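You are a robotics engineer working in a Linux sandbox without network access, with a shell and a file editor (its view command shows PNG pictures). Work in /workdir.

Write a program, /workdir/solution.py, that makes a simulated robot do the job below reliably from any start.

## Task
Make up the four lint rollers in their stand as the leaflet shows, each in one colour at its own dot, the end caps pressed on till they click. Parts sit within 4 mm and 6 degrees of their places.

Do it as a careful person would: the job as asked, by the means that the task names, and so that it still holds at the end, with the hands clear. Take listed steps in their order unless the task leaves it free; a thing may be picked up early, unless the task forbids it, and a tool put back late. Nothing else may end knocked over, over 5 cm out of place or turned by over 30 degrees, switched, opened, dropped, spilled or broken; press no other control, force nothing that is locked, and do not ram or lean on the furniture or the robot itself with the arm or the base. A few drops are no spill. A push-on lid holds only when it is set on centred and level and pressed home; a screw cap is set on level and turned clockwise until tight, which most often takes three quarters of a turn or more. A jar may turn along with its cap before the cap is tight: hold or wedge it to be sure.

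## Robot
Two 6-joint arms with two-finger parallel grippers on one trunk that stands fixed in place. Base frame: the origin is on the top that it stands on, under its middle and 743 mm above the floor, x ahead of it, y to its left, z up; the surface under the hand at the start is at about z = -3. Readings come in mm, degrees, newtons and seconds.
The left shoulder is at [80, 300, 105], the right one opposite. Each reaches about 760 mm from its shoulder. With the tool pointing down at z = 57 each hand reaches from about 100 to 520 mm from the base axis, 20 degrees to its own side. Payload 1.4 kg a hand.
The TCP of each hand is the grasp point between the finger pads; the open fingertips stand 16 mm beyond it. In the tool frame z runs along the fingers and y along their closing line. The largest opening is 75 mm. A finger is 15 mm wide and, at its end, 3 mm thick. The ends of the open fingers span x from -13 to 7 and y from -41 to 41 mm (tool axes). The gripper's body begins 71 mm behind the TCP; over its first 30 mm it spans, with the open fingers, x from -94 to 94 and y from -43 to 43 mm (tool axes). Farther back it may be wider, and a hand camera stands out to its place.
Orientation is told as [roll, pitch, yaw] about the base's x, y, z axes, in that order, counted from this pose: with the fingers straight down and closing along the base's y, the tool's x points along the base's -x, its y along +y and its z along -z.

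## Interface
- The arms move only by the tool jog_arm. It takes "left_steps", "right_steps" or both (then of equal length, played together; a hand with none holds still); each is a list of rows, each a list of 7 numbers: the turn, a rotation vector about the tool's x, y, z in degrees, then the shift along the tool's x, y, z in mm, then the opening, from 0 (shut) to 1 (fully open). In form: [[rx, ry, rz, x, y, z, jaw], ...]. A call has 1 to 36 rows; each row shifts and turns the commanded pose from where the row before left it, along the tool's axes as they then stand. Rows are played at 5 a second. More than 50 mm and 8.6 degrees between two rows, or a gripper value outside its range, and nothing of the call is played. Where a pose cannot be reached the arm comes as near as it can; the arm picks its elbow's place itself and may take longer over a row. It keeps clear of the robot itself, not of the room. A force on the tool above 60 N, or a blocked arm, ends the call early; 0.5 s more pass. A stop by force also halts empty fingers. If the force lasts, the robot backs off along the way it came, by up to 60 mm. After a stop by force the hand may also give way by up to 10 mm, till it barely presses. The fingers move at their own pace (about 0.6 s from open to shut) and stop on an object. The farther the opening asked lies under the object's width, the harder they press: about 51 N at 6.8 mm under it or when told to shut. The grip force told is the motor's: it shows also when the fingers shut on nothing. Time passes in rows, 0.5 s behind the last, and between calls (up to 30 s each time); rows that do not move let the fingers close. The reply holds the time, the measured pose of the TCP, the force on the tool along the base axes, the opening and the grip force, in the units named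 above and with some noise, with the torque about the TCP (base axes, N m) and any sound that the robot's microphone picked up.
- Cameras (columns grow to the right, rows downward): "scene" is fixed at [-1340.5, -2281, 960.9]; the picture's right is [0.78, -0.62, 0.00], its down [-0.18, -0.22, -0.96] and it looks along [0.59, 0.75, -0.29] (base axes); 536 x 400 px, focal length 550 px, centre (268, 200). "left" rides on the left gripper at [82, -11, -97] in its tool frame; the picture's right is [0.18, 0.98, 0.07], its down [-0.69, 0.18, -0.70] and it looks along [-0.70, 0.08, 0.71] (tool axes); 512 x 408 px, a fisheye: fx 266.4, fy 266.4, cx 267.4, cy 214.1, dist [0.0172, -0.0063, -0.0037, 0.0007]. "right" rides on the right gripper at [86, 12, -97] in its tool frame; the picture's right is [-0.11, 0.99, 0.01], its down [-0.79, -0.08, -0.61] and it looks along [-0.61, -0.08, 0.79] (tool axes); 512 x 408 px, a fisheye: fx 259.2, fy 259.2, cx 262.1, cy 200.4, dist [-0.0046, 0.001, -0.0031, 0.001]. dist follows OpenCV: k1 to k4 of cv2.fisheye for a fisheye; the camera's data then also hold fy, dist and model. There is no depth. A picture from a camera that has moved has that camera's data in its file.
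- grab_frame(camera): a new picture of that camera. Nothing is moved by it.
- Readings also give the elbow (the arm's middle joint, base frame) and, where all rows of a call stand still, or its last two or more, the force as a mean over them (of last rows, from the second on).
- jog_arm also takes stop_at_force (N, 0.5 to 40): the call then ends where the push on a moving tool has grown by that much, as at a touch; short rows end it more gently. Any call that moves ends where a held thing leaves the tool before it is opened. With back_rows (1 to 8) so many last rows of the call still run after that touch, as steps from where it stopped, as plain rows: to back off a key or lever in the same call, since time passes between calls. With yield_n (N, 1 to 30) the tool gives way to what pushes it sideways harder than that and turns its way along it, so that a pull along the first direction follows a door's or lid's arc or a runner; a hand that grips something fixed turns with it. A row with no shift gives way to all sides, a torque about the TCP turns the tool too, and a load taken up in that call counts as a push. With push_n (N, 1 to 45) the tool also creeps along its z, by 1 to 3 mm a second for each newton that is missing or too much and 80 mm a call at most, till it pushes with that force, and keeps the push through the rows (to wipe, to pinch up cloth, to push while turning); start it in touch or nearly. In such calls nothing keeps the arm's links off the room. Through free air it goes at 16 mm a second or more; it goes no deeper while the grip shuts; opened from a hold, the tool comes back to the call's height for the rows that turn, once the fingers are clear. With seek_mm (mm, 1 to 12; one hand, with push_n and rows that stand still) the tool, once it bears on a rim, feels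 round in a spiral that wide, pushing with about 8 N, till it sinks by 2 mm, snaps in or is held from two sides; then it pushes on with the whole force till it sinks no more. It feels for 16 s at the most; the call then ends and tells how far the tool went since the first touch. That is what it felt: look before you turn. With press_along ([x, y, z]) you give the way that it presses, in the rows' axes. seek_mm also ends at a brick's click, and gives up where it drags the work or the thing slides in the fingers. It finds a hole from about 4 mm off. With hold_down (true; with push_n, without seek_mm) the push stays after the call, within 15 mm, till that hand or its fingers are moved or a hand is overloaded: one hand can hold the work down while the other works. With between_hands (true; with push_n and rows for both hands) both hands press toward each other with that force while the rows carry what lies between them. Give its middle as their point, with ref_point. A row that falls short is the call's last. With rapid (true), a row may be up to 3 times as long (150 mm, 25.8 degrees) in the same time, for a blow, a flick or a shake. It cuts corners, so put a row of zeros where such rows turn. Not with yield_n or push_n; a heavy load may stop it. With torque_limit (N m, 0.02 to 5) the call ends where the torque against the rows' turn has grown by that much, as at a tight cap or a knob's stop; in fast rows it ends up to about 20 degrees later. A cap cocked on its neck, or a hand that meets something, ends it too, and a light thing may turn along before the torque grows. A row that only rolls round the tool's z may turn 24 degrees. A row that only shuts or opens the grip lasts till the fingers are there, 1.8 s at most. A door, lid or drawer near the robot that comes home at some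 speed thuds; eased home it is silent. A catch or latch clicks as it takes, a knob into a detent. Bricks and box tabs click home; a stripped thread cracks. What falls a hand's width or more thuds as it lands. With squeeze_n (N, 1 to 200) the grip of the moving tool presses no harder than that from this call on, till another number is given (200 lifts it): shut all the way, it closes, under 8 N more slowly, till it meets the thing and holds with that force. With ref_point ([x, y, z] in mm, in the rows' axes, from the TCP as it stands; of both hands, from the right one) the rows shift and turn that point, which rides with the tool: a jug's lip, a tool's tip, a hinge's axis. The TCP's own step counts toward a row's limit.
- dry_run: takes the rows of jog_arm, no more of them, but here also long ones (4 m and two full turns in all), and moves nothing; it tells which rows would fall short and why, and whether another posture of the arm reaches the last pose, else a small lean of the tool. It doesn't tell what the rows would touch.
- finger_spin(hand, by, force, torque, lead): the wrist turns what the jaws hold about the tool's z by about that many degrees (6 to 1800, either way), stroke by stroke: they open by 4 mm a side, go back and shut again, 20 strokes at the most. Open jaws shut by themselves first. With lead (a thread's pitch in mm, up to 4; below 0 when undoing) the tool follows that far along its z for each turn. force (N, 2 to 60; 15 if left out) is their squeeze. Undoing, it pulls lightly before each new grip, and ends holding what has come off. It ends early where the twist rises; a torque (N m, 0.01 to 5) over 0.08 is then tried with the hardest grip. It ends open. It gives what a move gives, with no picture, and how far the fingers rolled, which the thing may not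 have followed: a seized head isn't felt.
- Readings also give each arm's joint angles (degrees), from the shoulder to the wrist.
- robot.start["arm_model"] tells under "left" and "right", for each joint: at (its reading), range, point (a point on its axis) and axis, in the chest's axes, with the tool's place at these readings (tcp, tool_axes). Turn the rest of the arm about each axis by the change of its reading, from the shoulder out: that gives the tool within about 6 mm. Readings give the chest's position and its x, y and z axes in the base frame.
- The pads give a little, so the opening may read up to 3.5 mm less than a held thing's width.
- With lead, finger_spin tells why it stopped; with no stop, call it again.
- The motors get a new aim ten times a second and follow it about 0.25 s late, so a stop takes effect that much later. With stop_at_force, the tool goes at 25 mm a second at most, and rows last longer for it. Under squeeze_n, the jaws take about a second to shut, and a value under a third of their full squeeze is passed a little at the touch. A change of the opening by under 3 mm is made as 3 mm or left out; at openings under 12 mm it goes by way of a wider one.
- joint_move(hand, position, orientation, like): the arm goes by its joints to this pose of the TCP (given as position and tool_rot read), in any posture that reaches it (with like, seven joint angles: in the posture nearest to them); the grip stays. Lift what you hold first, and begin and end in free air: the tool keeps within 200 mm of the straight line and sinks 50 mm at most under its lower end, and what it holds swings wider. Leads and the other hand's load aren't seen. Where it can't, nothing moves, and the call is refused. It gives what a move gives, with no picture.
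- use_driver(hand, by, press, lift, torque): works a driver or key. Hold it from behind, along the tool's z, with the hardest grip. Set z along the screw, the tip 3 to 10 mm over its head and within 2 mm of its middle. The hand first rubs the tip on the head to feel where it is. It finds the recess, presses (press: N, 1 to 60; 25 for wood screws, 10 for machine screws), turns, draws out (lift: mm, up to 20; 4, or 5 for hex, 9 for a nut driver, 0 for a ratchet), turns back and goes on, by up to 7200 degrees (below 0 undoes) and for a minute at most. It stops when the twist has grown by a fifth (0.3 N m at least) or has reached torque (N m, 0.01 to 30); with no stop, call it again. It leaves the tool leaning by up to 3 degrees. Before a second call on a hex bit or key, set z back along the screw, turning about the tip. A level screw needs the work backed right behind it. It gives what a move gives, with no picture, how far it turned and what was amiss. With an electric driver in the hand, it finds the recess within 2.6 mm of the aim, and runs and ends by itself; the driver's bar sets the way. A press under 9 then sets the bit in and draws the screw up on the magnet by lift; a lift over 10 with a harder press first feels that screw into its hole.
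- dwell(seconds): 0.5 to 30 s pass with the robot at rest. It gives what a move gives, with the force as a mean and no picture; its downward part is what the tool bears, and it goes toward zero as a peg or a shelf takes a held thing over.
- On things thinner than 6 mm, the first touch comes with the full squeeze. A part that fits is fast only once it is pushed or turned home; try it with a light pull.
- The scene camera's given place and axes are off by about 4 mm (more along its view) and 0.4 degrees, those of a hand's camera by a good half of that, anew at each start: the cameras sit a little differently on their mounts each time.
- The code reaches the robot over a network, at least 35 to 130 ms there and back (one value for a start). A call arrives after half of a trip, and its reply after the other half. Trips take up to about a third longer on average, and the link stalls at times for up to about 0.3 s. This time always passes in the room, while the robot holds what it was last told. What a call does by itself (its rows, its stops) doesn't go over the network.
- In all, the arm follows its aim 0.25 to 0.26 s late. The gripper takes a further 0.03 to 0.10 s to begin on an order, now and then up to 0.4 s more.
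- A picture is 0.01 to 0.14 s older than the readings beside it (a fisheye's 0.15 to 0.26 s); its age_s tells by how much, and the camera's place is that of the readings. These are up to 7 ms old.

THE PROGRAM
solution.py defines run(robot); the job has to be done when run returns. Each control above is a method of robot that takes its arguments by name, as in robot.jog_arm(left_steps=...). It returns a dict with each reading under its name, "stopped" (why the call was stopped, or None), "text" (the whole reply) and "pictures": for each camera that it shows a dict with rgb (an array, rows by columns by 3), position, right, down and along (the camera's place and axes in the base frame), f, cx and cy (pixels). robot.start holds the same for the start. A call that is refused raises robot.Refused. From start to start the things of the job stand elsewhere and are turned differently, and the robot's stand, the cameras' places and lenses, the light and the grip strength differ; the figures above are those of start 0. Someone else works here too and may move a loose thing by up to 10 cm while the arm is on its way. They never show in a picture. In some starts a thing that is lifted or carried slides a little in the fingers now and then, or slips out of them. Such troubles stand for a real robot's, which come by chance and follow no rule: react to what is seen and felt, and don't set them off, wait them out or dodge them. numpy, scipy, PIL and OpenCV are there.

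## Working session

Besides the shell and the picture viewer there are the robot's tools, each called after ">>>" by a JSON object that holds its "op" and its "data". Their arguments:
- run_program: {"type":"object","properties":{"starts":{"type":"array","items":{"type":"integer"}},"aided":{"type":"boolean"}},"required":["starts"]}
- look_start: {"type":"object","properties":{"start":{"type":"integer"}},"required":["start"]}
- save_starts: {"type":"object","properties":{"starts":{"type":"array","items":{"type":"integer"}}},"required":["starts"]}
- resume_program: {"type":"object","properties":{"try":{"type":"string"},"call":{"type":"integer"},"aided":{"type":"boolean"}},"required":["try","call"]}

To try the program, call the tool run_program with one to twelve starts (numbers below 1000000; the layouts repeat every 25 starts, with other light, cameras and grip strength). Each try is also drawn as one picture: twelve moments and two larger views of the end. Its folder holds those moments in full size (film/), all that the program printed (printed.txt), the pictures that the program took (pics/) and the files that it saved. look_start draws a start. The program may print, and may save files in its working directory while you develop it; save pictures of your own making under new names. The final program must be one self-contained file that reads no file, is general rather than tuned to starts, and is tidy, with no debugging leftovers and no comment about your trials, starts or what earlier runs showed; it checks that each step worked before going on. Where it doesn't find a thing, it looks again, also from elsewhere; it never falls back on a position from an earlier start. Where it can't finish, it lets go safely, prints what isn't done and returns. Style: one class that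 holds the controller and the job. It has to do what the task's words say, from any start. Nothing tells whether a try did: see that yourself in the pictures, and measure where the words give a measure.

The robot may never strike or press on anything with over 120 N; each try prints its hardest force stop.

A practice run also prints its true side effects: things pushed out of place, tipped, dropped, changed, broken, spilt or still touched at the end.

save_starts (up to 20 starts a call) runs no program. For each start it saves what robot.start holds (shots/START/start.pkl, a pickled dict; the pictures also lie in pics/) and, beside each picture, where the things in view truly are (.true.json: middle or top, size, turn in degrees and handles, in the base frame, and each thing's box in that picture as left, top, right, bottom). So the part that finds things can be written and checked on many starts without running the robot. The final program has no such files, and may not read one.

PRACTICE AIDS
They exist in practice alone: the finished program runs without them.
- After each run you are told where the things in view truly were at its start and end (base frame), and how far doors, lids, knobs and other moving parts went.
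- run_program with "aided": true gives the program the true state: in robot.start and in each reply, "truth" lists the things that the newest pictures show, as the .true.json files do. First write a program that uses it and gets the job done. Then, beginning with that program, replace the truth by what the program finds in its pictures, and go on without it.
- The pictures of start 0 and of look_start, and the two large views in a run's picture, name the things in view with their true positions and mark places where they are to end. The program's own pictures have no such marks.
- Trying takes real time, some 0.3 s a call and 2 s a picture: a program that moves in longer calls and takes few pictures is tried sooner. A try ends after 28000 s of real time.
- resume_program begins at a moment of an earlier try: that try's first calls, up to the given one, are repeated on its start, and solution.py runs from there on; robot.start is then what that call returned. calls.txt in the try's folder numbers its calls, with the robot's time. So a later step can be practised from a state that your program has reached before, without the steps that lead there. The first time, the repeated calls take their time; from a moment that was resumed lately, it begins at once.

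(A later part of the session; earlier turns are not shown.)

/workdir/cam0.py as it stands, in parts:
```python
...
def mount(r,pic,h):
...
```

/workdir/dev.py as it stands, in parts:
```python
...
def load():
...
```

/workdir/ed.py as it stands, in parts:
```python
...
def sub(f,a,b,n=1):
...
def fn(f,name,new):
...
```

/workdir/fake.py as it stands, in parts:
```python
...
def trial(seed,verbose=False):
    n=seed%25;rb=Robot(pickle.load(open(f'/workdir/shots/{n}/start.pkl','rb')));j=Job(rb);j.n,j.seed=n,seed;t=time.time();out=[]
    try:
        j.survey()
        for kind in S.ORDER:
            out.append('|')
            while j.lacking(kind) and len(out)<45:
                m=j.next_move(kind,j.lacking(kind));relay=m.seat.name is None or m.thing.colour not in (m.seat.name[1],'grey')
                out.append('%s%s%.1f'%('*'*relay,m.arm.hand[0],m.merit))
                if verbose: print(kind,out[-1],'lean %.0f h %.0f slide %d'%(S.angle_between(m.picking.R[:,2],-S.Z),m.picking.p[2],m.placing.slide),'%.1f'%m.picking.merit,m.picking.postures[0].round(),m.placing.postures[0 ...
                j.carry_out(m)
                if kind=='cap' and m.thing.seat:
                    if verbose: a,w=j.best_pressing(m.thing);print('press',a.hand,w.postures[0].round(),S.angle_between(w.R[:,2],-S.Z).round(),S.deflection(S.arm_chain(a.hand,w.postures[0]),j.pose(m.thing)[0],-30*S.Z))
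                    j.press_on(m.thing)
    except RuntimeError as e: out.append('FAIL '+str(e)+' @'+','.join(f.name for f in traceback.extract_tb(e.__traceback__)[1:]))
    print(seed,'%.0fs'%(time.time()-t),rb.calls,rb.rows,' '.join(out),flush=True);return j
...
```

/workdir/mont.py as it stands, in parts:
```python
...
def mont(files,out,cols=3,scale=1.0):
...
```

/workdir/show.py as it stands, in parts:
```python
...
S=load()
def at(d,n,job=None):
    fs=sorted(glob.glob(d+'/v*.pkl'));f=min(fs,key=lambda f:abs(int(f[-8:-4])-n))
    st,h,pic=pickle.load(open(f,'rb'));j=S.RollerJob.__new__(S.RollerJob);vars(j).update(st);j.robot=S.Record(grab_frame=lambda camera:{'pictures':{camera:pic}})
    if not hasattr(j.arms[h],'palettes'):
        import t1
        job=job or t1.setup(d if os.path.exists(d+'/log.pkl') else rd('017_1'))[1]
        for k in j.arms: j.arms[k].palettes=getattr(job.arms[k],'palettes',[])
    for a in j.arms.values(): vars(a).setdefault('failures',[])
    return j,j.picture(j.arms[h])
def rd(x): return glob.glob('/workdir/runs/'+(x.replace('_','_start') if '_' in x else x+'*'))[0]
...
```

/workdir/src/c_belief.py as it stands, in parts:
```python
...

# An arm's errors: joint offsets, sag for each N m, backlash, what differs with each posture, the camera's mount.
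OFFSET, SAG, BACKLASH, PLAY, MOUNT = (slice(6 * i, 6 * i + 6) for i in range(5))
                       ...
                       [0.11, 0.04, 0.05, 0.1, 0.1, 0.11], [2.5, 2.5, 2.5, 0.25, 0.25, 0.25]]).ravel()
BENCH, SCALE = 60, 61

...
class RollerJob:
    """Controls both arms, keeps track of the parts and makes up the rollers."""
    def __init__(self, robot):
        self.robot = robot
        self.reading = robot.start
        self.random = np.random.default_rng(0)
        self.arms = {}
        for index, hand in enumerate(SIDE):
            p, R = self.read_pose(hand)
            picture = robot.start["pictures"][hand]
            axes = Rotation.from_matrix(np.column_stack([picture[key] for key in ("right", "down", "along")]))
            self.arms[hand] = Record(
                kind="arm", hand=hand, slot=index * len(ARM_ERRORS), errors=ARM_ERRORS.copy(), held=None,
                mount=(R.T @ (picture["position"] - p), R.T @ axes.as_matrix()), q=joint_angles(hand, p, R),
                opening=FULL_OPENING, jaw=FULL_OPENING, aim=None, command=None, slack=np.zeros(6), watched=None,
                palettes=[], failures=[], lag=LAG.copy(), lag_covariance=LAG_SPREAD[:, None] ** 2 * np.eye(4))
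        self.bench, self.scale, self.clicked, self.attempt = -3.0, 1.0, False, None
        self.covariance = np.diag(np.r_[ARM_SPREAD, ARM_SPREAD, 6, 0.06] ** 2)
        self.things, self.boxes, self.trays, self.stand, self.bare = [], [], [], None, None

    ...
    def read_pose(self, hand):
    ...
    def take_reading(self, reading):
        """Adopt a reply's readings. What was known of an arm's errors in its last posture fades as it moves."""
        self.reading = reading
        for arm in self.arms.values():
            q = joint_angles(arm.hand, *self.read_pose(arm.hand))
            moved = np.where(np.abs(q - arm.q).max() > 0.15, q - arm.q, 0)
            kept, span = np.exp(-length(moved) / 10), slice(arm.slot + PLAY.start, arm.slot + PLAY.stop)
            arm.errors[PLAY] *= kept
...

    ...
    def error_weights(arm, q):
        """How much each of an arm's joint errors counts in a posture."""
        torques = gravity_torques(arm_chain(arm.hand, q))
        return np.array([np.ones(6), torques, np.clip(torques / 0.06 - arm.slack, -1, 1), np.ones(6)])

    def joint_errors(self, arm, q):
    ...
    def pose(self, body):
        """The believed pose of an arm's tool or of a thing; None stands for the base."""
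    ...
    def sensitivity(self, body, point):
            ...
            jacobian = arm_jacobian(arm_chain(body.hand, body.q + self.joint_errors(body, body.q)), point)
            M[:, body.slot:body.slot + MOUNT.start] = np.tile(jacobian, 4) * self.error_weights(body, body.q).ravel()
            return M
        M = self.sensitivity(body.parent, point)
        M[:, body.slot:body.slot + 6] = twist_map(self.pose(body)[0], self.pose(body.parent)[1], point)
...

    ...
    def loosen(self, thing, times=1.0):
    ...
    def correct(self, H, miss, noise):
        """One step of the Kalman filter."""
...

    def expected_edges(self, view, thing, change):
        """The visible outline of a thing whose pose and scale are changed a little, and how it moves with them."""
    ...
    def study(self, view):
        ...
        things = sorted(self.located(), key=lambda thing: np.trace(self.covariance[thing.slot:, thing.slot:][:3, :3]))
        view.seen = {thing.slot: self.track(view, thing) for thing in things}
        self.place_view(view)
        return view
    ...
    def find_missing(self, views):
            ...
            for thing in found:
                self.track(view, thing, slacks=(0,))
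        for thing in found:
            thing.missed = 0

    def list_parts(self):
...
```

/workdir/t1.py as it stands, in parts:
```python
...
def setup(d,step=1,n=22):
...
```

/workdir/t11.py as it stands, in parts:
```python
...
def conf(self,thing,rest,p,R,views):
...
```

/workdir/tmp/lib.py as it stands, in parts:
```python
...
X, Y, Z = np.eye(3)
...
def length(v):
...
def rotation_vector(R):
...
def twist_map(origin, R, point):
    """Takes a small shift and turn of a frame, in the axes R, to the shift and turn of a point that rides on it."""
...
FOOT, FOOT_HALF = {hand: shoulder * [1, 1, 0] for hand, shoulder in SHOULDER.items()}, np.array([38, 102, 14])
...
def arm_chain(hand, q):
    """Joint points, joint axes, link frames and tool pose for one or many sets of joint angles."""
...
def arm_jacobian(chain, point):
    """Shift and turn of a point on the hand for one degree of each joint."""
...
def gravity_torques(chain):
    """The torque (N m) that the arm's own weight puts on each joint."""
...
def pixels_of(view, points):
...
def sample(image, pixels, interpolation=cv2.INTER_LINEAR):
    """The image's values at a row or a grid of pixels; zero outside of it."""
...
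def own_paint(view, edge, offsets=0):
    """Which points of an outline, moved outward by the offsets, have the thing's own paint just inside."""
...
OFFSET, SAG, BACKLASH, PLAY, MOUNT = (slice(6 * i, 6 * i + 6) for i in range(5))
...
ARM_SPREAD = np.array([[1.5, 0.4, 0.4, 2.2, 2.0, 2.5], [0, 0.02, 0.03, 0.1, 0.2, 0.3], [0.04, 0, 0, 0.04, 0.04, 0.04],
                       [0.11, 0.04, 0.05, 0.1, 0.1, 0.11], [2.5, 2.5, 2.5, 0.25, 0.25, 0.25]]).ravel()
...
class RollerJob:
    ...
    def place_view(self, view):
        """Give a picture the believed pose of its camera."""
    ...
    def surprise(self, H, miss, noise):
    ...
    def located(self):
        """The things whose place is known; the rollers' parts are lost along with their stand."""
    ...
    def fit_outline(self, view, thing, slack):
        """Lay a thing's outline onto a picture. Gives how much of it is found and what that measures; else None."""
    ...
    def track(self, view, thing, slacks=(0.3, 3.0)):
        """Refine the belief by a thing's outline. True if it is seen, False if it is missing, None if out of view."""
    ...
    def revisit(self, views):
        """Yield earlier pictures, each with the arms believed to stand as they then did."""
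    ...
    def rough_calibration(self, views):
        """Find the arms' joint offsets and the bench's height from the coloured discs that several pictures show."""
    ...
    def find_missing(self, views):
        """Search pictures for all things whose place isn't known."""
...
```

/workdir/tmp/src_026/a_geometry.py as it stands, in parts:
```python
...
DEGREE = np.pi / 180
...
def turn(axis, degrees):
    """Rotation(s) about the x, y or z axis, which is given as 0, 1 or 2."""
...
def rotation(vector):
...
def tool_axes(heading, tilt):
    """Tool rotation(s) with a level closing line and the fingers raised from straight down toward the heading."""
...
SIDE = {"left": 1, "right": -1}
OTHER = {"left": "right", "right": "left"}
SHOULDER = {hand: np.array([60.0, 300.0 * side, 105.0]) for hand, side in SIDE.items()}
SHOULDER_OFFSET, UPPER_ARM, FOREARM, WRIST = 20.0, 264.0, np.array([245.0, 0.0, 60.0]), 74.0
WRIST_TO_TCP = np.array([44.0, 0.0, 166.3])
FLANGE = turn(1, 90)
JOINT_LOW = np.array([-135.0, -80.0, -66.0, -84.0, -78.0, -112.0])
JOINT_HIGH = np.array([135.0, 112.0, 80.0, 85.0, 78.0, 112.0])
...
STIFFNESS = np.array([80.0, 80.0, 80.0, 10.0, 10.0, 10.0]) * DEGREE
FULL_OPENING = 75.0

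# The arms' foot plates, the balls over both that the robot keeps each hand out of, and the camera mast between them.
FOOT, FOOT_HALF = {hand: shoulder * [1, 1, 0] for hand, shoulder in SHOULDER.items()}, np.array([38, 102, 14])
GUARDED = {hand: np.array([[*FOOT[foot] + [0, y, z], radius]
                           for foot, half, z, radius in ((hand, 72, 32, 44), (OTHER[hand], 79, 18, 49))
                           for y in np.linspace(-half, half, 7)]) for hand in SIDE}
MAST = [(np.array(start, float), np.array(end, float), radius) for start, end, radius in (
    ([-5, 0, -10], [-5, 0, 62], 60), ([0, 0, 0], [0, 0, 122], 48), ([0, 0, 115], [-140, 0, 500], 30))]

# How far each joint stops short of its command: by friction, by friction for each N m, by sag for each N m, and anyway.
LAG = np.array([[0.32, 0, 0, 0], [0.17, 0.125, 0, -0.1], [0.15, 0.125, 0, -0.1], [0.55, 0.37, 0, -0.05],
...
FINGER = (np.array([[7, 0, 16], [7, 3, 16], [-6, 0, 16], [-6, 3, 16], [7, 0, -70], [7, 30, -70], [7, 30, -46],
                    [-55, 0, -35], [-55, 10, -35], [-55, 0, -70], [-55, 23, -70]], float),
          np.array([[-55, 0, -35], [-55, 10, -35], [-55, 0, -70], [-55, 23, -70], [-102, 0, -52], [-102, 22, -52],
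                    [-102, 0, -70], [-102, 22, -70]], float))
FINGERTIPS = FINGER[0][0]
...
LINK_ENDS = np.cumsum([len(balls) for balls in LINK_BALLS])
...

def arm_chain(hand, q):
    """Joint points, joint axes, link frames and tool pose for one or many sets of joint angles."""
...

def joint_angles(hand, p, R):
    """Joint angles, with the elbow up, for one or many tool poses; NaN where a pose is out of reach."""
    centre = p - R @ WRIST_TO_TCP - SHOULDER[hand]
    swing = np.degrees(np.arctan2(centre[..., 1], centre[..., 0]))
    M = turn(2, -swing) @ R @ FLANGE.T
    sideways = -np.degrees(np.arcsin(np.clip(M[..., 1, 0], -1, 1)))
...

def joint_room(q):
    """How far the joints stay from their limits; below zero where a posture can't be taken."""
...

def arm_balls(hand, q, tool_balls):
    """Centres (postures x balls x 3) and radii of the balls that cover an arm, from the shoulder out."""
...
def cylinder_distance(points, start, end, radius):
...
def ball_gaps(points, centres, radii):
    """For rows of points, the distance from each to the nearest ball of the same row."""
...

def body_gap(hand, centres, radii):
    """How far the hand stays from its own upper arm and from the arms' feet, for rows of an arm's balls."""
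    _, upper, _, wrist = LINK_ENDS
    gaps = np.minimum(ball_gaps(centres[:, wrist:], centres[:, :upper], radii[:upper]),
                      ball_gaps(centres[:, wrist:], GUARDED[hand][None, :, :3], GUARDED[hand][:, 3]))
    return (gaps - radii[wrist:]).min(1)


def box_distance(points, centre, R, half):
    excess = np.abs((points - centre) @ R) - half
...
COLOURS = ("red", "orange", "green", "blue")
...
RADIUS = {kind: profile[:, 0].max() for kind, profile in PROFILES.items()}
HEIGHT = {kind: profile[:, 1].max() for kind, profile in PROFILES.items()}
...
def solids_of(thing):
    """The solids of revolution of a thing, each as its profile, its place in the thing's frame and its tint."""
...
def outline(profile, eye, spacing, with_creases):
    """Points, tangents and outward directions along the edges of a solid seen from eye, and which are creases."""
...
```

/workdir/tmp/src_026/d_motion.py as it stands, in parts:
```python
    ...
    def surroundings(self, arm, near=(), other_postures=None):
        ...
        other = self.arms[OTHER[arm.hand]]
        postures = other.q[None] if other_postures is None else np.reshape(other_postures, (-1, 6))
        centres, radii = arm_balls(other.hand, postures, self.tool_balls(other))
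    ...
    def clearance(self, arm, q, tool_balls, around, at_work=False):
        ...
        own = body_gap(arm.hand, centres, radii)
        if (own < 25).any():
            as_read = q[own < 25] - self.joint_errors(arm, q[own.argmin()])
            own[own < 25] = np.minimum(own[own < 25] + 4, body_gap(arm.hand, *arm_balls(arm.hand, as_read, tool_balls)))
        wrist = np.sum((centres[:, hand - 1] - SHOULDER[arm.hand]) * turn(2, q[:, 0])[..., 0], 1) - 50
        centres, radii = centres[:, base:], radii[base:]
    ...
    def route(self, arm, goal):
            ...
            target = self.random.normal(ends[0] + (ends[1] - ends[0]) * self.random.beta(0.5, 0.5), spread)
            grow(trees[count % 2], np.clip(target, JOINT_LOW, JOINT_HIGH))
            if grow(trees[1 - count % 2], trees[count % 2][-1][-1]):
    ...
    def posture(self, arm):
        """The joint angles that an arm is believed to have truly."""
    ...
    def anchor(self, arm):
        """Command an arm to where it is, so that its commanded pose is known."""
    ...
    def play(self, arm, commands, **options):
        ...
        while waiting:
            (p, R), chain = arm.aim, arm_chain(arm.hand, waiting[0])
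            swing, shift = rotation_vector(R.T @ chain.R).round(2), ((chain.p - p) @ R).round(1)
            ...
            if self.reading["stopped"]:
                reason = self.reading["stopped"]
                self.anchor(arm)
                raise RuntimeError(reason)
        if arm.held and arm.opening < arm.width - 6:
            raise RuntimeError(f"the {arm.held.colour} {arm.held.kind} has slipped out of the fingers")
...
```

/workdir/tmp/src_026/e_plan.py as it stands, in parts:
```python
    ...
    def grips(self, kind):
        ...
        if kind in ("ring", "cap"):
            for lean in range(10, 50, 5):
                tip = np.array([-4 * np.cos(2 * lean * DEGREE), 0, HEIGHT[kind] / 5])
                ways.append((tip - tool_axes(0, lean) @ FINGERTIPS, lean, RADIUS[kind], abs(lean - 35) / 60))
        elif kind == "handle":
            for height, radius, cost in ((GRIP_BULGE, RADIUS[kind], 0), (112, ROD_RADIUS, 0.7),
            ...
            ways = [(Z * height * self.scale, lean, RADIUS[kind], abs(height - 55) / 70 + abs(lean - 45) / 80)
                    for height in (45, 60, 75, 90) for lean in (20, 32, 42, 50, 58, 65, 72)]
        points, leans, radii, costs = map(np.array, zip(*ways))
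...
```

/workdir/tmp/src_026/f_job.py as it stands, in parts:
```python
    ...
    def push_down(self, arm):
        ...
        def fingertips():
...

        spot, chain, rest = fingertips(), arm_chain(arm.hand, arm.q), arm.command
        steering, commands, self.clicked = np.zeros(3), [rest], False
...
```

```bash
cd /workdir && export OMP_NUM_THREADS=1; cat > t49.py <<'E'
"""linearised measurements of static things, for choosing the arm model"""
from show import *
def vec(j,ref):
    x=np.zeros(len(j.covariance))
    for a in j.arms.values(): x[a.slot:a.slot+30]=a.errors-S.ARM_ERRORS
    x[S.BENCH],x[S.SCALE]=j.bench-ref.bench,j.scale-ref.scale
    for t,r in zip(j.things,ref.things): x[t.slot:t.slot+6]=np.r_[t.p-r.p,S.rotation_vector(t.R@r.R.T)]
    return x
for a in sys.argv[1:]:
    d=rd(a);last={};ref=S.Record(**pickle.load(open(sorted(glob.glob(d+'/c*.pkl'))[0],'rb')));gone=set();V=[]
    for f in sorted(glob.glob(d+'/v*.pkl')):
        st,h,pic=pickle.load(open(f,'rb'));q=st['arms'][h].q
        if f[-8:]<sorted(glob.glob(d+'/c*.pkl'))[0][-8:]: continue
        gone|={t.slot for t,r in zip(st['things'],ref.things) if t.rest!=r.rest or S.length(t.p-r.p)>6}
        if h in last and abs(q-last[h]).max()<3: continue
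        last[h]=q;j,v=at(d,int(f[-8:-4]));arm=v.arm;sp=slice(arm.slot+S.PLAY.start,arm.slot+S.PLAY.stop)
        j.covariance[sp,sp]+=np.diag((3*S.ARM_SPREAD[S.PLAY])**2);ts=[t for t in j.things if t.slot not in gone];ok=[t for t in ts if j.track(v,t,(0.3,))];M=[];j.place_view(v);x=vec(j,ref)
        for t in ok:
            fit=j.fit_outline(v,t,0.3)
            if fit and fit.support>0.7 and j.surprise(*fit.measurement)<25:
                H,m,N=fit.measurement;W=np.linalg.inv(np.linalg.cholesky(N));M.append((t.slot,W@H,W@(m+H@x)))
        if len(M)>1: V.append(dict(h=h,n=f,q=q,slack=arm.slack,M=M,held=bool(arm.held),cam=arm.mount[0]))
    print(a,len(V),flush=True);pickle.dump((V,[(t.slot,t.kind,t.rest) for t in ref.things]),open('tmp/lin_%s.pkl'%a,'wb'))
E
(timeout 570 python t49.py 026_8 026_11 026_13 026_10 & timeout 570 python t49.py 026_9 026_12 024_0 026_5; wait)
```

```text
026_9 91
026_8 142
026_12 48
026_11 119
024_0 151
026_13 141
026_5 136
026_10 94
```

```bash
cd /workdir && export OMP_NUM_THREADS=1; cat > t50.py <<'E'
from dev import *
S=load()
RUNS=[pickle.load(open(f,'rb')) for f in sorted(glob.glob('tmp/lin_*.pkl'))]
def feats(v):
    q=v['q'];c=S.arm_chain(v['h'],q);Ji=np.linalg.inv(S.arm_jacobian(c,c.p));F={};tq=S.gravity_torques(c)
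    for name,o,R in (('base',S.FOOT[v['h']],np.eye(3)),('l1',c.points[1],c.frames[0]),('l2',c.points[2],c.frames[1]),('l3',c.points[3],c.frames[2]),('l4',c.points[4],c.frames[3]),('tool',c.points[5],c.R)):
        T=Ji@S.twist_map(o,R,c.p)
        for k,n in enumerate('x y z rx ry rz'.split()): F[name+'_'+n]=T[:,k]
    for k in range(6):
        e=np.eye(6)[k];F['gain%d'%(k+1)]=e*(q[k]-[0,0,20,40,0,0][k])/50;F['quad%d'%(k+1)]=e*((q[k]-[0,0,20,40,0,0][k])/50)**2;F['sag%d'%(k+1)]=e*tq[k]/[1,5,5,1,1,1][k];F['slack%d'%(k+1)]=e*v['slack'][k]
    return F
for V,T in RUNS:
    for v in V:
        v['F']=feats(v);H=np.vstack([m[1] for m in v['M']]);y=np.concatenate([m[2] for m in v['M']]);s=0 if v['h']=='left' else 30
        B=H[:,s+18:s+24].copy();H[:,s+18:s+24]=0
        keep=list(range(18))+list(range(24,48))+list(range(54,60))+[61];cols=[H[:,keep],sum(H[:,[t+2]] for t,k,r in T if r=='standing')];sp=list(np.r_[S.ARM_SPREAD,S.ARM_SPREAD,6,.06][keep])+[5]
        for t,k,r in T:
            idx=[0,1,5] if k=='stand' else [0,1] if r=='standing' else range(6);cols.append(H[:,[t+i for i in idx]]);sp+=[20]*len(idx)
        A=np.c_[B,y,np.hstack(cols)];v['G']=A.T@A;v['sp']=np.array(sp);v['n']=len(y)
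def evidence(ex,play,show=False):
    tot=0;names=list(ex)
    for V,T in RUNS:
        sp=np.r_[V[0]['sp'],list(ex.values()),list(ex.values())];n0=len(V[0]['sp']);N=np.zeros((len(sp)+1,)*2);ld=0
        for v in V:
            G=v['G'];K=np.eye(6)+play[:,None]*G[:6,:6]*play;ld+=np.linalg.slogdet(K)[1];U=G[:,:6]*play;G=G-U@np.linalg.solve(K,U.T)
            F=np.array([v['F'][n] for n in names]).reshape(-1,6);o=1+n0+(v['h']=='right')*len(names);e=slice(o,o+len(names))
            N[:n0+1,:n0+1]+=G[6:,6:];N[e,e]+=F@G[:6,:6]@F.T;N[e,:n0+1]+=F@G[:6,6:];N[:n0+1,e]+=G[6:,:6]@F.T
        K=np.eye(len(sp))+sp[:,None]*N[1:,1:]*sp;b=sp*N[1:,0];x=np.linalg.solve(K,b);chi=N[0,0]-b@x;tot+=chi+ld+np.linalg.slogdet(K)[1]
        if show: print('chi/n %.2f'%(chi/sum(v['n'] for v in V)),(x*sp)[n0:].reshape(2,-1).round(2))
    return tot
if __name__=='__main__':
  play=S.ARM_SPREAD[S.PLAY].copy();ex={};print([(k,round(evidence(ex,play*k))) for k in (0.5,1,1.5,2,3)])
  for it in range(9):
    base=evidence(ex,play);r=sorted((evidence({**ex,n:2.0 if n[-2:] in('_x','_y','_z') else 0.4},play)-base,n) for n in RUNS[0][0][0]['F'] if n not in ex)
    print(round(base),[(round(a),n) for a,n in r[:6]],flush=True);n=r[0][1];ex[n]=2.0 if n[-2:] in('_x','_y','_z') else 0.4
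  print(list(ex));evidence(ex,play,True);print([(k,round(evidence(ex,play*k))) for k in (0.5,1,1.5,2,3)])
E
timeout 570 python t50.py
```

```text
[(0.5, 67999), (1, 56087), (1.5, 53145), (2, 52289), (3, 52391)]
56087 [(-8179, 'base_ry'), (-2282, 'base_rx'), (-2032, 'l1_rx'), (-1665, 'l3_rz'), (-516, 'base_y'), (-384, 'l2_rx')]
47908 [(-364, 'base_y'), (-233, 'base_x'), (-185, 'slack2'), (-169, 'l2_z'), (-151, 'l1_x'), (-134, 'quad2')]
47544 [(-215, 'base_rx'), (-187, 'base_x'), (-186, 'slack2'), (-118, 'quad2'), (-112, 'l2_rz'), (-105, 'tool_y')]
47329 [(-198, 'slack2'), (-129, 'base_x'), (-114, 'quad2'), (-101, 'base_z'), (-101, 'l1_z'), (-67, 'l2_rz')]
47131 [(-130, 'quad2'), (-127, 'base_x'), (-104, 'base_z'), (-104, 'l1_z'), (-68, 'tool_y'), (-64, 'l2_z')]
47000 [(-132, 'base_x'), (-93, 'base_z'), (-93, 'l1_z'), (-77, 'l2_z'), (-68, 'tool_y'), (-64, 'l3_x')]
46868 [(-90, 'base_z'), (-90, 'l1_z'), (-68, 'l1_rx'), (-66, 'l2_z'), (-55, 'l3_x'), (-39, 'l3_z')]
46778 [(-81, 'l1_rx'), (-66, 'l2_z'), (-53, 'l3_x'), (-40, 'l3_z'), (-37, 'l4_ry'), (-34, 'l2_rz')]
46697 [(-83, 'l2_z'), (-71, 'l3_x'), (-48, 'l3_z'), (-38, 'l4_ry'), (-34, 'l2_rz'), (-30, 'l4_x')]
['base_ry', 'base_y', 'base_rx', 'slack2', 'quad2', 'base_x', 'base_z', 'l1_rx', 'l2_z']
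chi/n 1.33 [[-0.48  0.92 -0.23 -0.07 -0.17  2.95 -0.94  0.12  0.05]
 [-1.06  2.67  0.04 -0.05 -0.3   1.75  2.3  -0.04 -0.63]]
chi/n 1.75 [[-0.36 -0.49 -0.21 -0.08 -0.21  1.31  2.64 -0.01 -0.13]
 [-0.67  1.81 -0.04 -0.06 -0.31  0.36 -2.25 -0.18 -0.49]]
chi/n 1.36 [[-0.66  1.67  0.18 -0.05 -0.05  0.84 -1.24  0.19 -0.51]
 [-0.85 -1.17 -0.16 -0.04 -0.18  2.75  1.5  -0.13 -1.15]]
chi/n 1.11 [[-0.97 -3.02 -0.24 -0.05 -0.18  3.49 -1.37  0.18  0.63]
 [-0.67  2.54  0.1  -0.04 -0.12 -0.11  0.18 -0.12 -0.63]]
chi/n 1.39 [[-0.52 -0.31  0.16 -0.05  0.03  0.45 -0.84  0.02 -0.67]
 [-0.64 -3.7  -0.28 -0.08 -0.19  9.86  0.69 -0.13 -0.73]]
chi/n 1.24 [[-1.16  1.32 -0.   -0.05 -0.17  0.48 -2.    0.   -0.06]
 [-0.64  0.65 -0.08 -0.03 -0.15 -4.75  1.46 -0.09  0.2 ]]
chi/n 1.39 [[-1.01 -1.58 -0.01 -0.08  0.1  -0.08 -0.66 -0.27 -0.88]
 [-0.54  1.57  0.09 -0.06 -0.09  1.93  0.18 -0.   -0.35]]
chi/n 1.55 [[-0.55 -0.98  0.22 -0.04 -0.16 -5.58  2.49 -0.27 -1.86]
 [-0.83 -2.66  0.02 -0.06 -0.28  0.85 -0.69 -0.26 -1.77]]
[(0.5, 47183), (1, 46614), (1.5, 47441), (2, 48406), (3, 50233)]
```

```bash
cd /workdir && export OMP_NUM_THREADS=1; sed -i "s/        if show: print('chi.*/        if show: X.extend(np.c_[(x*sp)[:48].reshape(2,-1),(x*sp)[n0:].reshape(2,-1)])/; s/^S=load()/S=load();X=[]/" t50.py; cat > t51.py <<'E'
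from t50 import *
play=S.ARM_SPREAD[S.PLAY].copy()
ex=dict(base_x=2,base_y=2,base_z=2,base_rx=.3,base_ry=2,slack2=.2,slack3=.2,slack4=.2)
for more in ({},dict(quad2=.3,l2_z=2,l3_x=2,gain1=.2,gain2=.3,gain3=.3,gain4=.3)):
    X.clear();e={**ex,**more};print(round(evidence(e,play,True)));A=np.array(X)
    for n,s in (('off',slice(0,6)),('sag',slice(6,12)),('back',slice(12,18)),('mount',slice(18,24)),(list(e),slice(24,99))): print(n,np.round(A[:,s].mean(0)*100),np.round(A[:,s].std(0)*100))
b=evidence(ex,play)
for k in range(6):
    print(k,[round(evidence(ex,play*np.where(np.arange(6)==k,f,1))-b) for f in (0.6,0.8,1.3,1.7)])
E
timeout 570 python t51.py
```

```text
46914
off [ 43.  12.  -8.   5. -39.  55.] [133.  18.  25. 245. 187. 242.]
sag [ 0.  1. -2. -6.  9. -0.] [0. 1. 3. 6. 6. 2.]
back [ 3.  0.  0. -1.  1. -1.] [2. 0. 0. 2. 2. 2.]
mount [-87. 130.  -7.   1.  -1.  -2.] [208. 144. 233.  19.  20.   5.]
['base_x', 'base_y', 'base_z', 'base_rx', 'base_ry', 'slack2', 'slack3', 'slack4'] [ 96. -17.  -3.  -5. -77.  -5.  -2.  -4.] [327. 214. 163.  15.  23.   2.   2.   2.]
46705
off [ 33.  22.  -7. -11. -38.  55.] [139.  27.  22. 242. 187. 243.]
sag [ 0. -0. -1.  4.  7. -0.] [0. 1. 2. 9. 7. 2.]
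back [ 3.  0.  0. -1.  1. -2.] [1. 0. 0. 1. 2. 2.]
mount [-114.  127.  -20.    2.    1.   -3.] [213. 146. 252.  18.  19.   5.]
['base_x', 'base_y', 'base_z', 'base_rx', 'base_ry', 'slack2', 'slack3', 'slack4', 'quad2', 'l2_z', 'l3_x', 'gain1', 'gain2', 'gain3', 'gain4'] [  85.  -42.    8.   -5.  -77.   -6.   -2.   -4.  -15. -130.  -58.   -3.   20.   13.   13.] [326. 185. 148.  15.  24.   1.   1.   2.  12.  96. 121.   8.  14.  15.  12.]
0 [-93, -79, 175, 437]
1 [114, 54, -62, -109]
2 [99, 41, -25, 1]
3 [-21, -37, 113, 310]
4 [0, -23, 88, 257]
5 [-55, -51, 127, 334]
```

```bash
cd /workdir && export OMP_NUM_THREADS=1; cat > e1.py <<'E'
from ed import *
import re
A,C,D,E,F='a_geometry.py','c_belief.py','d_motion.py','e_plan.py','f_job.py'
s=open('src/'+C).read();a=s.index("# An arm's errors");b=s.index('BENCH, SCALE = 60, 61')
open('src/'+C,'w').write(s[:a]+"# The filter holds both arms' errors, the bench's height, the kit's scale and then six values for each thing.\n"+s[b:].replace('BENCH, SCALE = 60, 61','BENCH, SCALE = 2 * len(ARM_ERRORS), 2 * len(ARM_ERRORS) + 1'))
sub(A,"FULL_OPENING = 75.0\n",'''FULL_OPENING = 75.0

# An arm's errors: joint offsets, sag for each N m, backlash, what differs with each posture, and the shift and turn
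# of its camera's mount and of its base. The readings and commands are those of an arm without any.
OFFSET, SAG, BACKLASH, PLAY, MOUNT, BASE = (slice(6 * i, 6 * i + 6) for i in range(6))
ARM_ERRORS = np.ravel([[0, 0, 0, 0, 0, 0], [0, 0.045, 0.06, 0.3, 0.36, 0.3], [0.14, 0.055, 0.02, 0.13, 0.11, 0.08],
                       [0, 0, 0, 0, 0, 0], [0, 0, 0, 0, 0, 0], [0, 0, 0, 0, -0.77, 0]])
ARM_SPREAD = np.ravel([[1.5, 0.3, 0.3, 2.4, 2.0, 2.5], [0, 0.02, 0.03, 0.1, 0.2, 0.3], [0.03, 0, 0, 0.04, 0.04, 0.04],
                       [0.09, 0.07, 0.07, 0.1, 0.1, 0.1], [2.5, 2.5, 2.5, 0.25, 0.25, 0.25], [3, 2.5, 2, 0.2, 0.3, 0]])
AS_READ = {hand: Record(hand=hand, errors=np.zeros(len(ARM_ERRORS))) for hand in SIDE}
''')
fn(A,'arm_chain','''
def arm_base(arm):
    return SHOULDER[arm.hand] + arm.errors[BASE][:3], rotation(arm.errors[BASE][3:])


def arm_chain(arm, q):
    """Joint points, joint axes, link frames and tool pose for one or many sets of joint angles."""
    q, (origin, upright) = np.asarray(q, float), arm_base(arm)
    base = upright @ turn(2, q[..., 0])
    upper = base @ turn(1, q[..., 1])
    fore = upper @ turn(1, q[..., 2])
    wrist = fore @ turn(1, q[..., 3])
    R = wrist @ turn(2, -q[..., 4]) @ turn(0, q[..., 5]) @ FLANGE
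    shoulder = origin + SHOULDER_OFFSET * base[..., 0]
    elbow = shoulder + UPPER_ARM * upper[..., 2]
    knuckle = elbow + fore @ FOREARM
    centre = knuckle + WRIST * wrist[..., 0]
    points = [np.broadcast_to(origin, elbow.shape), shoulder, elbow, knuckle, centre, centre]
    axes = [base[..., 2], base[..., 1], base[..., 1], base[..., 1], -wrist[..., 2], R[..., 2]]
    return Record(points=np.stack(points, -2), axes=np.stack(axes, -2), frames=(base, upper, fore, wrist),
                  p=centre + R @ WRIST_TO_TCP, R=R)
''')
sub(A,'def joint_angles(hand, p, R)','def joint_angles(arm, p, R)')
sub(A,'    centre = p - R @ WRIST_TO_TCP - SHOULDER[hand]\n','    origin, upright = arm_base(arm)\n    centre = (p - R @ WRIST_TO_TCP - origin) @ upright\n')
sub(A,'turn(2, -swing) @ R @','turn(2, -swing) @ upright.T @ R @')
fn(A,'joint_room','''
def joint_limits(arm):
    """The range of the true joint angles in which their readings are within the limits too."""
    return JOINT_LOW + np.maximum(arm.errors[OFFSET], -1), JOINT_HIGH + np.minimum(arm.errors[OFFSET], 1)


def joint_room(arm, q):
    """How far the joints stay from their limits; below zero where a posture can't be taken."""
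    low, high = joint_limits(arm)
    return np.nan_to_num(np.minimum(q - low, high - q), nan=-99).min(-1)
''')
sub(A,'def arm_balls(hand,','def arm_balls(arm,');sub(A,'arm_chain(hand, q)','arm_chain(arm, q)')
fn(A,'body_gap','''
def body_gap(hand, centres, radii):
    """How far the hand stays from its own upper arm, the arms' feet and the mast, for rows of an arm's balls."""
    _, upper, _, wrist = LINK_ENDS
    gaps = [ball_gaps(centres[:, wrist:], centres[:, :upper], radii[:upper]),
            ball_gaps(centres[:, wrist:], GUARDED[hand][None, :, :3], GUARDED[hand][:, 3])]
    gaps += [cylinder_distance(centres[:, wrist:], *piece) + 3 for piece in MAST[:2]]
    return (np.min(gaps, 0) - radii[wrist:]).min(1)
''')
# as-read uses
sub(C,'q=joint_angles(hand, p, R)','q=joint_angles(AS_READ[hand], p, R)')
sub(C,'q = joint_angles(arm.hand, *self.read_pose(arm.hand))','q = joint_angles(AS_READ[arm.hand], *self.read_pose(arm.hand))')
sub(D,'arm_chain(arm.hand, waiting[0])','arm_chain(AS_READ[arm.hand], waiting[0])')
sub(D,'''        if (own < 25).any():
            as_read = q[own < 25] - self.joint_errors(arm, q[own.argmin()])
            own[own < 25] = np.minimum(own[own < 25] + 4, body_gap(arm.hand, *arm_balls(arm.hand, as_read, tool_balls)))
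''','''        if (own < 40).any():
            as_read = arm_balls(AS_READ[arm.hand], q[own < 40] - self.joint_errors(arm, q[own.argmin()]), tool_balls)
            own[own < 40] = np.minimum(own[own < 40] + 4, body_gap(arm.hand, *as_read))
''')
sub(F,'fingertips(), arm_chain(arm.hand, arm.q)','fingertips(), arm_chain(AS_READ[arm.hand], arm.q)')
for f in (C,D,E,F):
    s=open('src/'+f).read()
    s=re.sub(r'(arm_chain|joint_angles|arm_balls)\((arm|body|other)\.hand,',r'\1(\2,',s);s=s.replace('joint_room(','joint_room(arm, ');open('src/'+f,'w').write(s)
sub(D,'np.clip(target, JOINT_LOW, JOINT_HIGH)','np.clip(target, *joint_limits(arm))')
sub(C,'''self.error_weights(body, body.q).ravel()
''','''self.error_weights(body, body.q).ravel()
            M[:, body.slot + BASE.start:body.slot + BASE.stop] = twist_map(SHOULDER[body.hand], np.eye(3), point)
''')
sub(C,'np.clip(torques / 0.06 - arm.slack, -1, 1), np.ones(6)])','backlash, np.ones(6)])')
sub(C,'''        return np.array([np.ones(6), torques,''','''        backlash = np.clip(torques * [0, 0, 0, 16, 16, 16] - arm.slack, -1, 1)
        return np.array([np.ones(6), torques,''')
sub(C,'arm_balls(arm, arm.q[None], balls)','arm_balls(arm, self.posture(arm)[None], balls)')
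sub(D,'other.q[None] if other','self.posture(other)[None] if other')
sub(C,'arm_chain(body, body.q + self.joint_errors(body, body.q))','arm_chain(body, self.posture(body))',0)
# stops
sub(D,'''                reason = self.reading["stopped"]
                self.anchor(arm)
''','''                reason = self.reading["stopped"]
                self.anchor(arm)
                self.anchor(self.arms[OTHER[arm.hand]])
''')
# grips
sub(E,'''            for lean in range(10, 50, 5):
                tip = np.array([-4 * np.cos(2 * lean * DEGREE), 0, HEIGHT[kind] / 5])
                ways.append((tip - tool_axes(0, lean) @ FINGERTIPS, lean, RADIUS[kind], abs(lean - 35) / 60))
''','''            for lean in (-25, -18, -10, 0, *range(10, 50, 5)):
                ahead, _, up = tool_axes(0, lean)
                point = Z * (HEIGHT[kind] / 5 - np.min(FINGER[0] @ up)) - X * (ahead @ [1.5 + lean / 9, 0, 16])
                ways.append((point, lean, RADIUS[kind], abs(lean - 35) / 60))
''')
sub(E,'for lean in (20, 32, 42, 50, 58, 65, 72)]','for lean in (-20, 0, 20, 32, 42, 50, 58, 65, 72)]')
# tracking
fn(C,'track','''
    def track(self, view, thing, slack):
        """Refine the belief by a thing's outline. True if it is seen, False if it is missing, None if out of view.

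        The slack tells how far the thing may have shifted; with much of it, a clear outline is believed anywhere.
        """
        self.place_view(view)
        p, R = self.pose(thing)
        ends = np.array([p + R @ (place + Z * height) * self.scale for profile, place, _ in solids_of(thing)
                         for height in np.linspace(0, profile[:, 1].max(), 4)])
        in_view = sample(view.lit, pixels_of(view, ends)).any() and length(ends - view.p).min() < 520
        fit = in_view and self.fit_outline(view, thing, slack)
        if not fit or (fit.share < 0.25 and (len(fit.found) < 24 or fit.support < 0.62 or slack > 1)):
            return None
        H, miss, noise = fit.measurement
        if fit.support < 0.45 or fit.count < 12 or self.surprise(H, miss, noise) > 30:
            afar = thing.rest == "held" and thing is not view.arm.held
            if afar or slack < 1 or fit.support < 0.62 or fit.share < 0.45 or fit.count < 23:
                painted = thing.colour in COLOURS and own_paint(view, self.expected_edges(view, thing)).mean() > 0.5
                return None if fit.share < 0.6 or len(fit.found) < 30 or painted else False
            self.loosen(thing, slack)
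        self.correct(H, miss, noise * max(1, self.surprise(H, miss, noise) / 12) ** 2)
        return True
''')
sub(C,'def expected_edges(self, view, thing, change):','def expected_edges(self, view, thing, change=np.zeros(7)):')
sub(C,'''        view.seen = {thing.slot: self.track(view, thing) for thing in things}
''','''        view.seen = {thing.slot: self.track(view, thing, 0.3) for thing in things}
        for thing in things:
            seen = view.seen[thing.slot] = view.seen[thing.slot] or self.track(view, thing, 3)
            thing.missed = 0 if seen else thing.missed + (seen is False)
''')
sub(C,'''                self.track(view, thing, slacks=(0,))
        for thing in found:
            thing.missed = 0
''','''                self.track(view, thing, 0)
''')
E
python e1.py; cat >> dev.py <<'E'
def upgrade(st):
    arms=list(st['arms'].values())
    if len(arms[0].errors)==30:
        c=st['covariance']
        for k in (60,30): c=np.insert(np.insert(c,[k]*6,0,0),[k]*6,0,1)
        st['covariance']=c;arms[1].slot=36
        for a in arms: a.errors=np.r_[a.errors,np.zeros(6)]
        for t in st['things']: t.slot+=12
    return st
def job(S,st):
    j=S.RollerJob.__new__(S.RollerJob);vars(j).update(upgrade(pickle.load(open(st,'rb')) if isinstance(st,str) else st));return j
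E
sed -i 's/vars(j).update(st)/vars(j).update(upgrade(st))/' show.py; sed -i 's/S.arm_chain(a.hand,/S.arm_chain(a,/' fake.py; grep -n "arm\.q\b" src/*.py | cut -c1-170; python why.py 026_11:204 205 026_8:622 625 626 | cut -c1-420; timeout 400 python t45.py 026_11 026_9 024_0 024_4 026_7 026_10 026_12
```

```text
src/c_belief.py:71:            moved = np.where(np.abs(q - arm.q).max() > 0.15, q - arm.q, 0)
src/c_belief.py:78:            arm.q, arm.opening = q, reading[arm.hand + "_opening"]
src/c_belief.py:342:                q = view.arm.q + self.joint_errors(view.arm, view.arm.q) - view.arm.errors[OFFSET]
src/d_motion.py:110:        return arm.q + self.joint_errors(arm, arm.q)
src/d_motion.py:114:        arm.aim, arm.command = self.read_pose(arm.hand), arm.q
src/d_motion.py:147:        start, at, way, commands = arm.q, arm.q, np.zeros(6), []
src/d_motion.py:161:            telling = (np.abs(at - start) > 0.4) & (np.abs(at - arm.q) < 1.2) & (arm.command == commands[-1])
src/d_motion.py:163:            arm.lag += gain * (at - arm.q)[:, None]
src/d_motion.py:228:                + np.array([0, 0.14, 0.14, 0.5])[glances] + length((q - arm.q) * JOINT_REACH) / 1500)
src/f_job.py:13:        if not self.viewpoint(other, mouth, 210, 25, heading, np.vstack([postures, placing.postures, arm.q])):
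src/f_job.py:147:                self.stand_by(arm, seat, placing, arm.q)
src/f_job.py:166:        spot, chain, rest = fingertips(), arm_chain(AS_READ[arm.hand], arm.q), arm.command
src/f_job.py:190:        self.stand_by(arm, seat, pressing, arm.q)
204 left [ 199. -114.   86.] [-72.  24.   8.  -9.   1.   0.] rring(s) 0.88/0.51/36 S1; bcap(s) 0.94/1.00/45 S4; bhandle(l) 0.83/0.87/120 S3; ohandle(l) 0.91/0.62/68 S2; ghandle(l) 0.62/0.39/26 S2; rhandle(h) 0.85/0.66/171 S0
   moved bstand [ 1.2 -1.   0.1] 0.1 play [ 0.07  0.03  0.07  0.05 -0.05  0.18] off [ 1.59 -0.41  0.09  1.7  -0.66 -0.53] mount [ 1.65  2.58 -0.99  0.17 -0.39  0.05]
205 right [ 100. -370.  220.] [-30. -30.  29.  77. -11. -40.] ocap(s) 0.86/0.64/18 S17; rring(s) 0.69/1.00/29 S20; bhandle(l) 0.99/1.00/141 S12; ohandle(l) 0.85/1.00/120 S7; ghandle(l) 0.73/0.83/82 S9; rhandle(h) 0.97/0.69/133 S21; bstand(s) 0.78/0.87/245 S28
   moved rhandle [-0.7  1.   0.1] 1.1 play [ 0.03 -0.01 -0.08 -0.36 -0.13  0.09] off [ 1.41 -0.23 -0.78 -1.75 -1.66  1.15] mount [ 2.13  0.9  -1.15  0.2  -0.38 -0.11]
622 right [ 156. -179.  314.] [ 41. -26.   1.  67.  22.  24.] ohandle(o) 1.00/0.28/41 S6; gcore(s) 0.88/0.51/36 S14; gcore(h) 0.92/0.91/174 S14; gcore(b) 0.47/0.45/33 S7
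   moved play [ 0.    0.04  0.06 -0.03  0.03  0.09] off [ 0.36  0.02 -0.71  0.25  0.88 -3.71] mount [ 0.9   2.29 -0.35 -0.02 -0.46 -0.68]
625 right [ 157. -180.  312.] [ 39. -24.   1.  68.  20.  23.] ohandle(o) 1.00/0.35/51 S4; gcore(s) 0.95/0.44/42 S8; bcap(s) 1.00/0.44/16 S3; gcap(s) 0.81/0.79/22 S2; gcore(s) 0.84/0.62/42 S8; gcore(h) 0.92/0.92/175 S4; gcore(b) 0.56/0.53/47 S7
   moved play [ 0.09  0.02  0.05 -0.02 -0.01  0.05] off [ 0.36  0.02 -0.72  0.25  0.88 -3.71] mount [ 0.9   2.28 -0.35 -0.02 -0.47 -0.69]
626 left [341. 166. 305.] [-27.  16. -38.  72.  36.  36.] ohandle(o) 0.81/0.39/47 S5; gcore(s) 0.82/0.78/60 S5; gcap(s) 0.97/1.00/31 S12; grefill(s) 0.98/0.39/53 S16; grefill(s) 0.96/0.40/45 S10; bring(b) 0.78/0.56/21 S6; gcore(h) 0.85/0.85/62 S61; grefill(s) 0.93/0.72/67 S28; gcore(b) 0.65/0.88/67 S75; gcore(h) 0.88/0.69/65 S96; gcore(b) 0.66/0.89/69 S90
   moved gcore [ 1.4  0.8 -0.4] 2.1 play [-0.16 -0.02 -0.04 -0.    0.05  0.12] off [ 0.12  0.74 -1.8   1.3  -0.22  0.56] mount [ 3.34  2.66 -1.73 -0.06  0.03  0.07]
026_11 rot 1.8 scale 0.998 res 0.6 [] missing []
026_9 rot -2.6 scale 1.000 res 0.5 [('green guard ring', np.complex128(310-363j))] missing []
024_0 rot 1.5 scale 0.999 res 0.6 [] missing []
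024_4 rot 0.6 scale 0.998 res 0.5 [] missing []
026_7 rot -0.7 scale 1.001 res 0.5 [('roller core', np.complex128(-14+69j))] missing [('core', 'grey')]
026_10 rot 0.3 scale 1.000 res 0.6 [('roller core', np.complex128(126-101j))] missing [('core', 'grey')]
026_12 rot 1.2 scale 1.001 res 0.7 [] missing [('cap', 'red')]
```

```bash
cd /workdir && export OMP_NUM_THREADS=1; cat > t52.py <<'E'
from t1 import *
from show import rd
from fake import layout
ims=[]
for a in sys.argv[1:]:
    L,j,views=setup(rd(a));j.rough_calibration(views);conf=j.confirm;fo=j.fit_outline;o=[];sup=[]
    def f(v,t,s):
        r=fo(v,t,s)
        if r and r.share>0.5: sup.append(r.support)
        return r
    def c(t,rest,p,R,vs):
        sup.clear();r=conf(t,rest,p,R,vs);m=np.median(sup) if sup else 0
        if m<0.85: o.append('%s%s%s%s %.2f/%d'%('+' if r else '-',t.colour[0],t.kind,p[:2].astype(int),m,len(sup)))
        if r and t.kind in('ring','cap'):
            k=t.kind;t.kind='ring' if k=='cap' else 'cap';sup.clear();conf(t,rest,p,R,vs);x.append(round(np.median(sup),2) if sup else 0);t.kind=k;conf(t,rest,p,R,vs)
        return r
    x=[];j.fit_outline=f;j.confirm=c;j.find_missing(views);print(a,*o[:9],'| swapped',np.array(x))
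    k=job(S,sorted(glob.glob(rd(a)+'/c*.pkl'))[0])
    for t in k.things:
        if min([S.length(t.p-u.p) for u in j.located() if u.kind==t.kind]+[99])>25:
            print('   lacks',t.kind,t.colour,t.p.round())
            for v in j.revisit(views):
                u=S.pixels_of(v,t.p+S.Z*S.HEIGHT[t.kind]*.7).astype(int)
                if 5<u[0]<507 and 5<u[1]<403 and v.room[u[1],u[0]] and S.length(v.p-t.p)<450: ims.append(np.pad(v.image[...,::-1].clip(0,255).astype(np.uint8),((60,60),(60,60),(0,0)))[u[1]:u[1]+120,u[0]:u[0]+120][::-1,::-1])
            ims.append(np.zeros((120,120,3),np.uint8))
mont(ims,'tmp/a.png',12,1.2)
E
timeout 570 python t52.py 026_9 026_7 026_10 026_12 026_13 024_2
```

```text
026_9 +rring[404 214] 0.77/8 +gring[ 387 -204] 0.60/7 +bring[529 176] 0.78/7 +ghandle[ 294 -504] 0.85/2 +gcore[182  48] 0.83/5 +grefill[676 174] 0.82/6 | swapped [0.73 0.82 0.89 0.83 0.63 0.6  0.56 0.57]
   lacks ring green [ 385. -202.   -3.]
   lacks handle green [ 314. -507.    7.]
026_7 +gring[303 154] 0.84/7 +bring[372 -55] 0.81/7 -gcore[154 158] 0.59/2 -gcore[ 578 -144] 0.38/5 -gcore[568 -24] 0.39/4 -gcore[ 576 -164] 0.41/6 -gcore[ 580 -124] 0.35/4 -gcore[566 -44] 0.43/4 -gcore[562  76] 0.33/5 | swapped [0.87 0.78 0.87 0.84 0.59 0.63 0.59 0.56]
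   lacks core grey [154. 161. -11.]
026_10 +oring[ 434 -142] 0.80/7 -gcore[210 198] 0.66/3 -gcore[ 548 -178] 0.35/7 +grefill[540 256] 0.84/7 -gcore[534 -86] 0.38/5 -gcore[536  12] 0.32/4 -gcore[ 544 -198] 0.37/8 -gcore[ 76 502] 0.09/1 -gcore[ 530 -104] 0.41/4 | swapped [0.82 0.74 0.91 1.   0.61 0.62 0.55 0.57]
   lacks core grey [210. 201.  -7.]
026_12 +oring[ 377 -219] 0.83/8 +gring[455 -75] 0.76/7 +bring[123   3] 0.80/6 -rcap[471  17] 0.40/4 +gcore[258 266] 0.81/7 +gcore[144 170] 0.68/2 | swapped [0.8  0.84 0.86 0.84 0.61 0.59 0.57]
   lacks cap red [471.  15.  -8.]
026_13 +oring[ 363 -232] 0.83/8 +ghandle[ 200 -490] 0.79/5 +gcore[240 112] 0.82/6 +gcore[248 188] 0.74/5 | swapped [0.85 0.75 0.89 0.79 0.61 0.58 0.59 0.58]
024_2 +rring[ 391 -145] 0.82/7 +oring[ 373 -225] 0.74/8 +gring[390 124] 0.81/8 +bring[375 -60] 0.74/7 +rcap[454  29] 0.69/6 +ghandle[ 250 -512] 0.85/3 +grefill[490 184] 0.80/8 | swapped [0.76 0.66 0.87 0.79 0.46 0.61 0.57 0.56]
```

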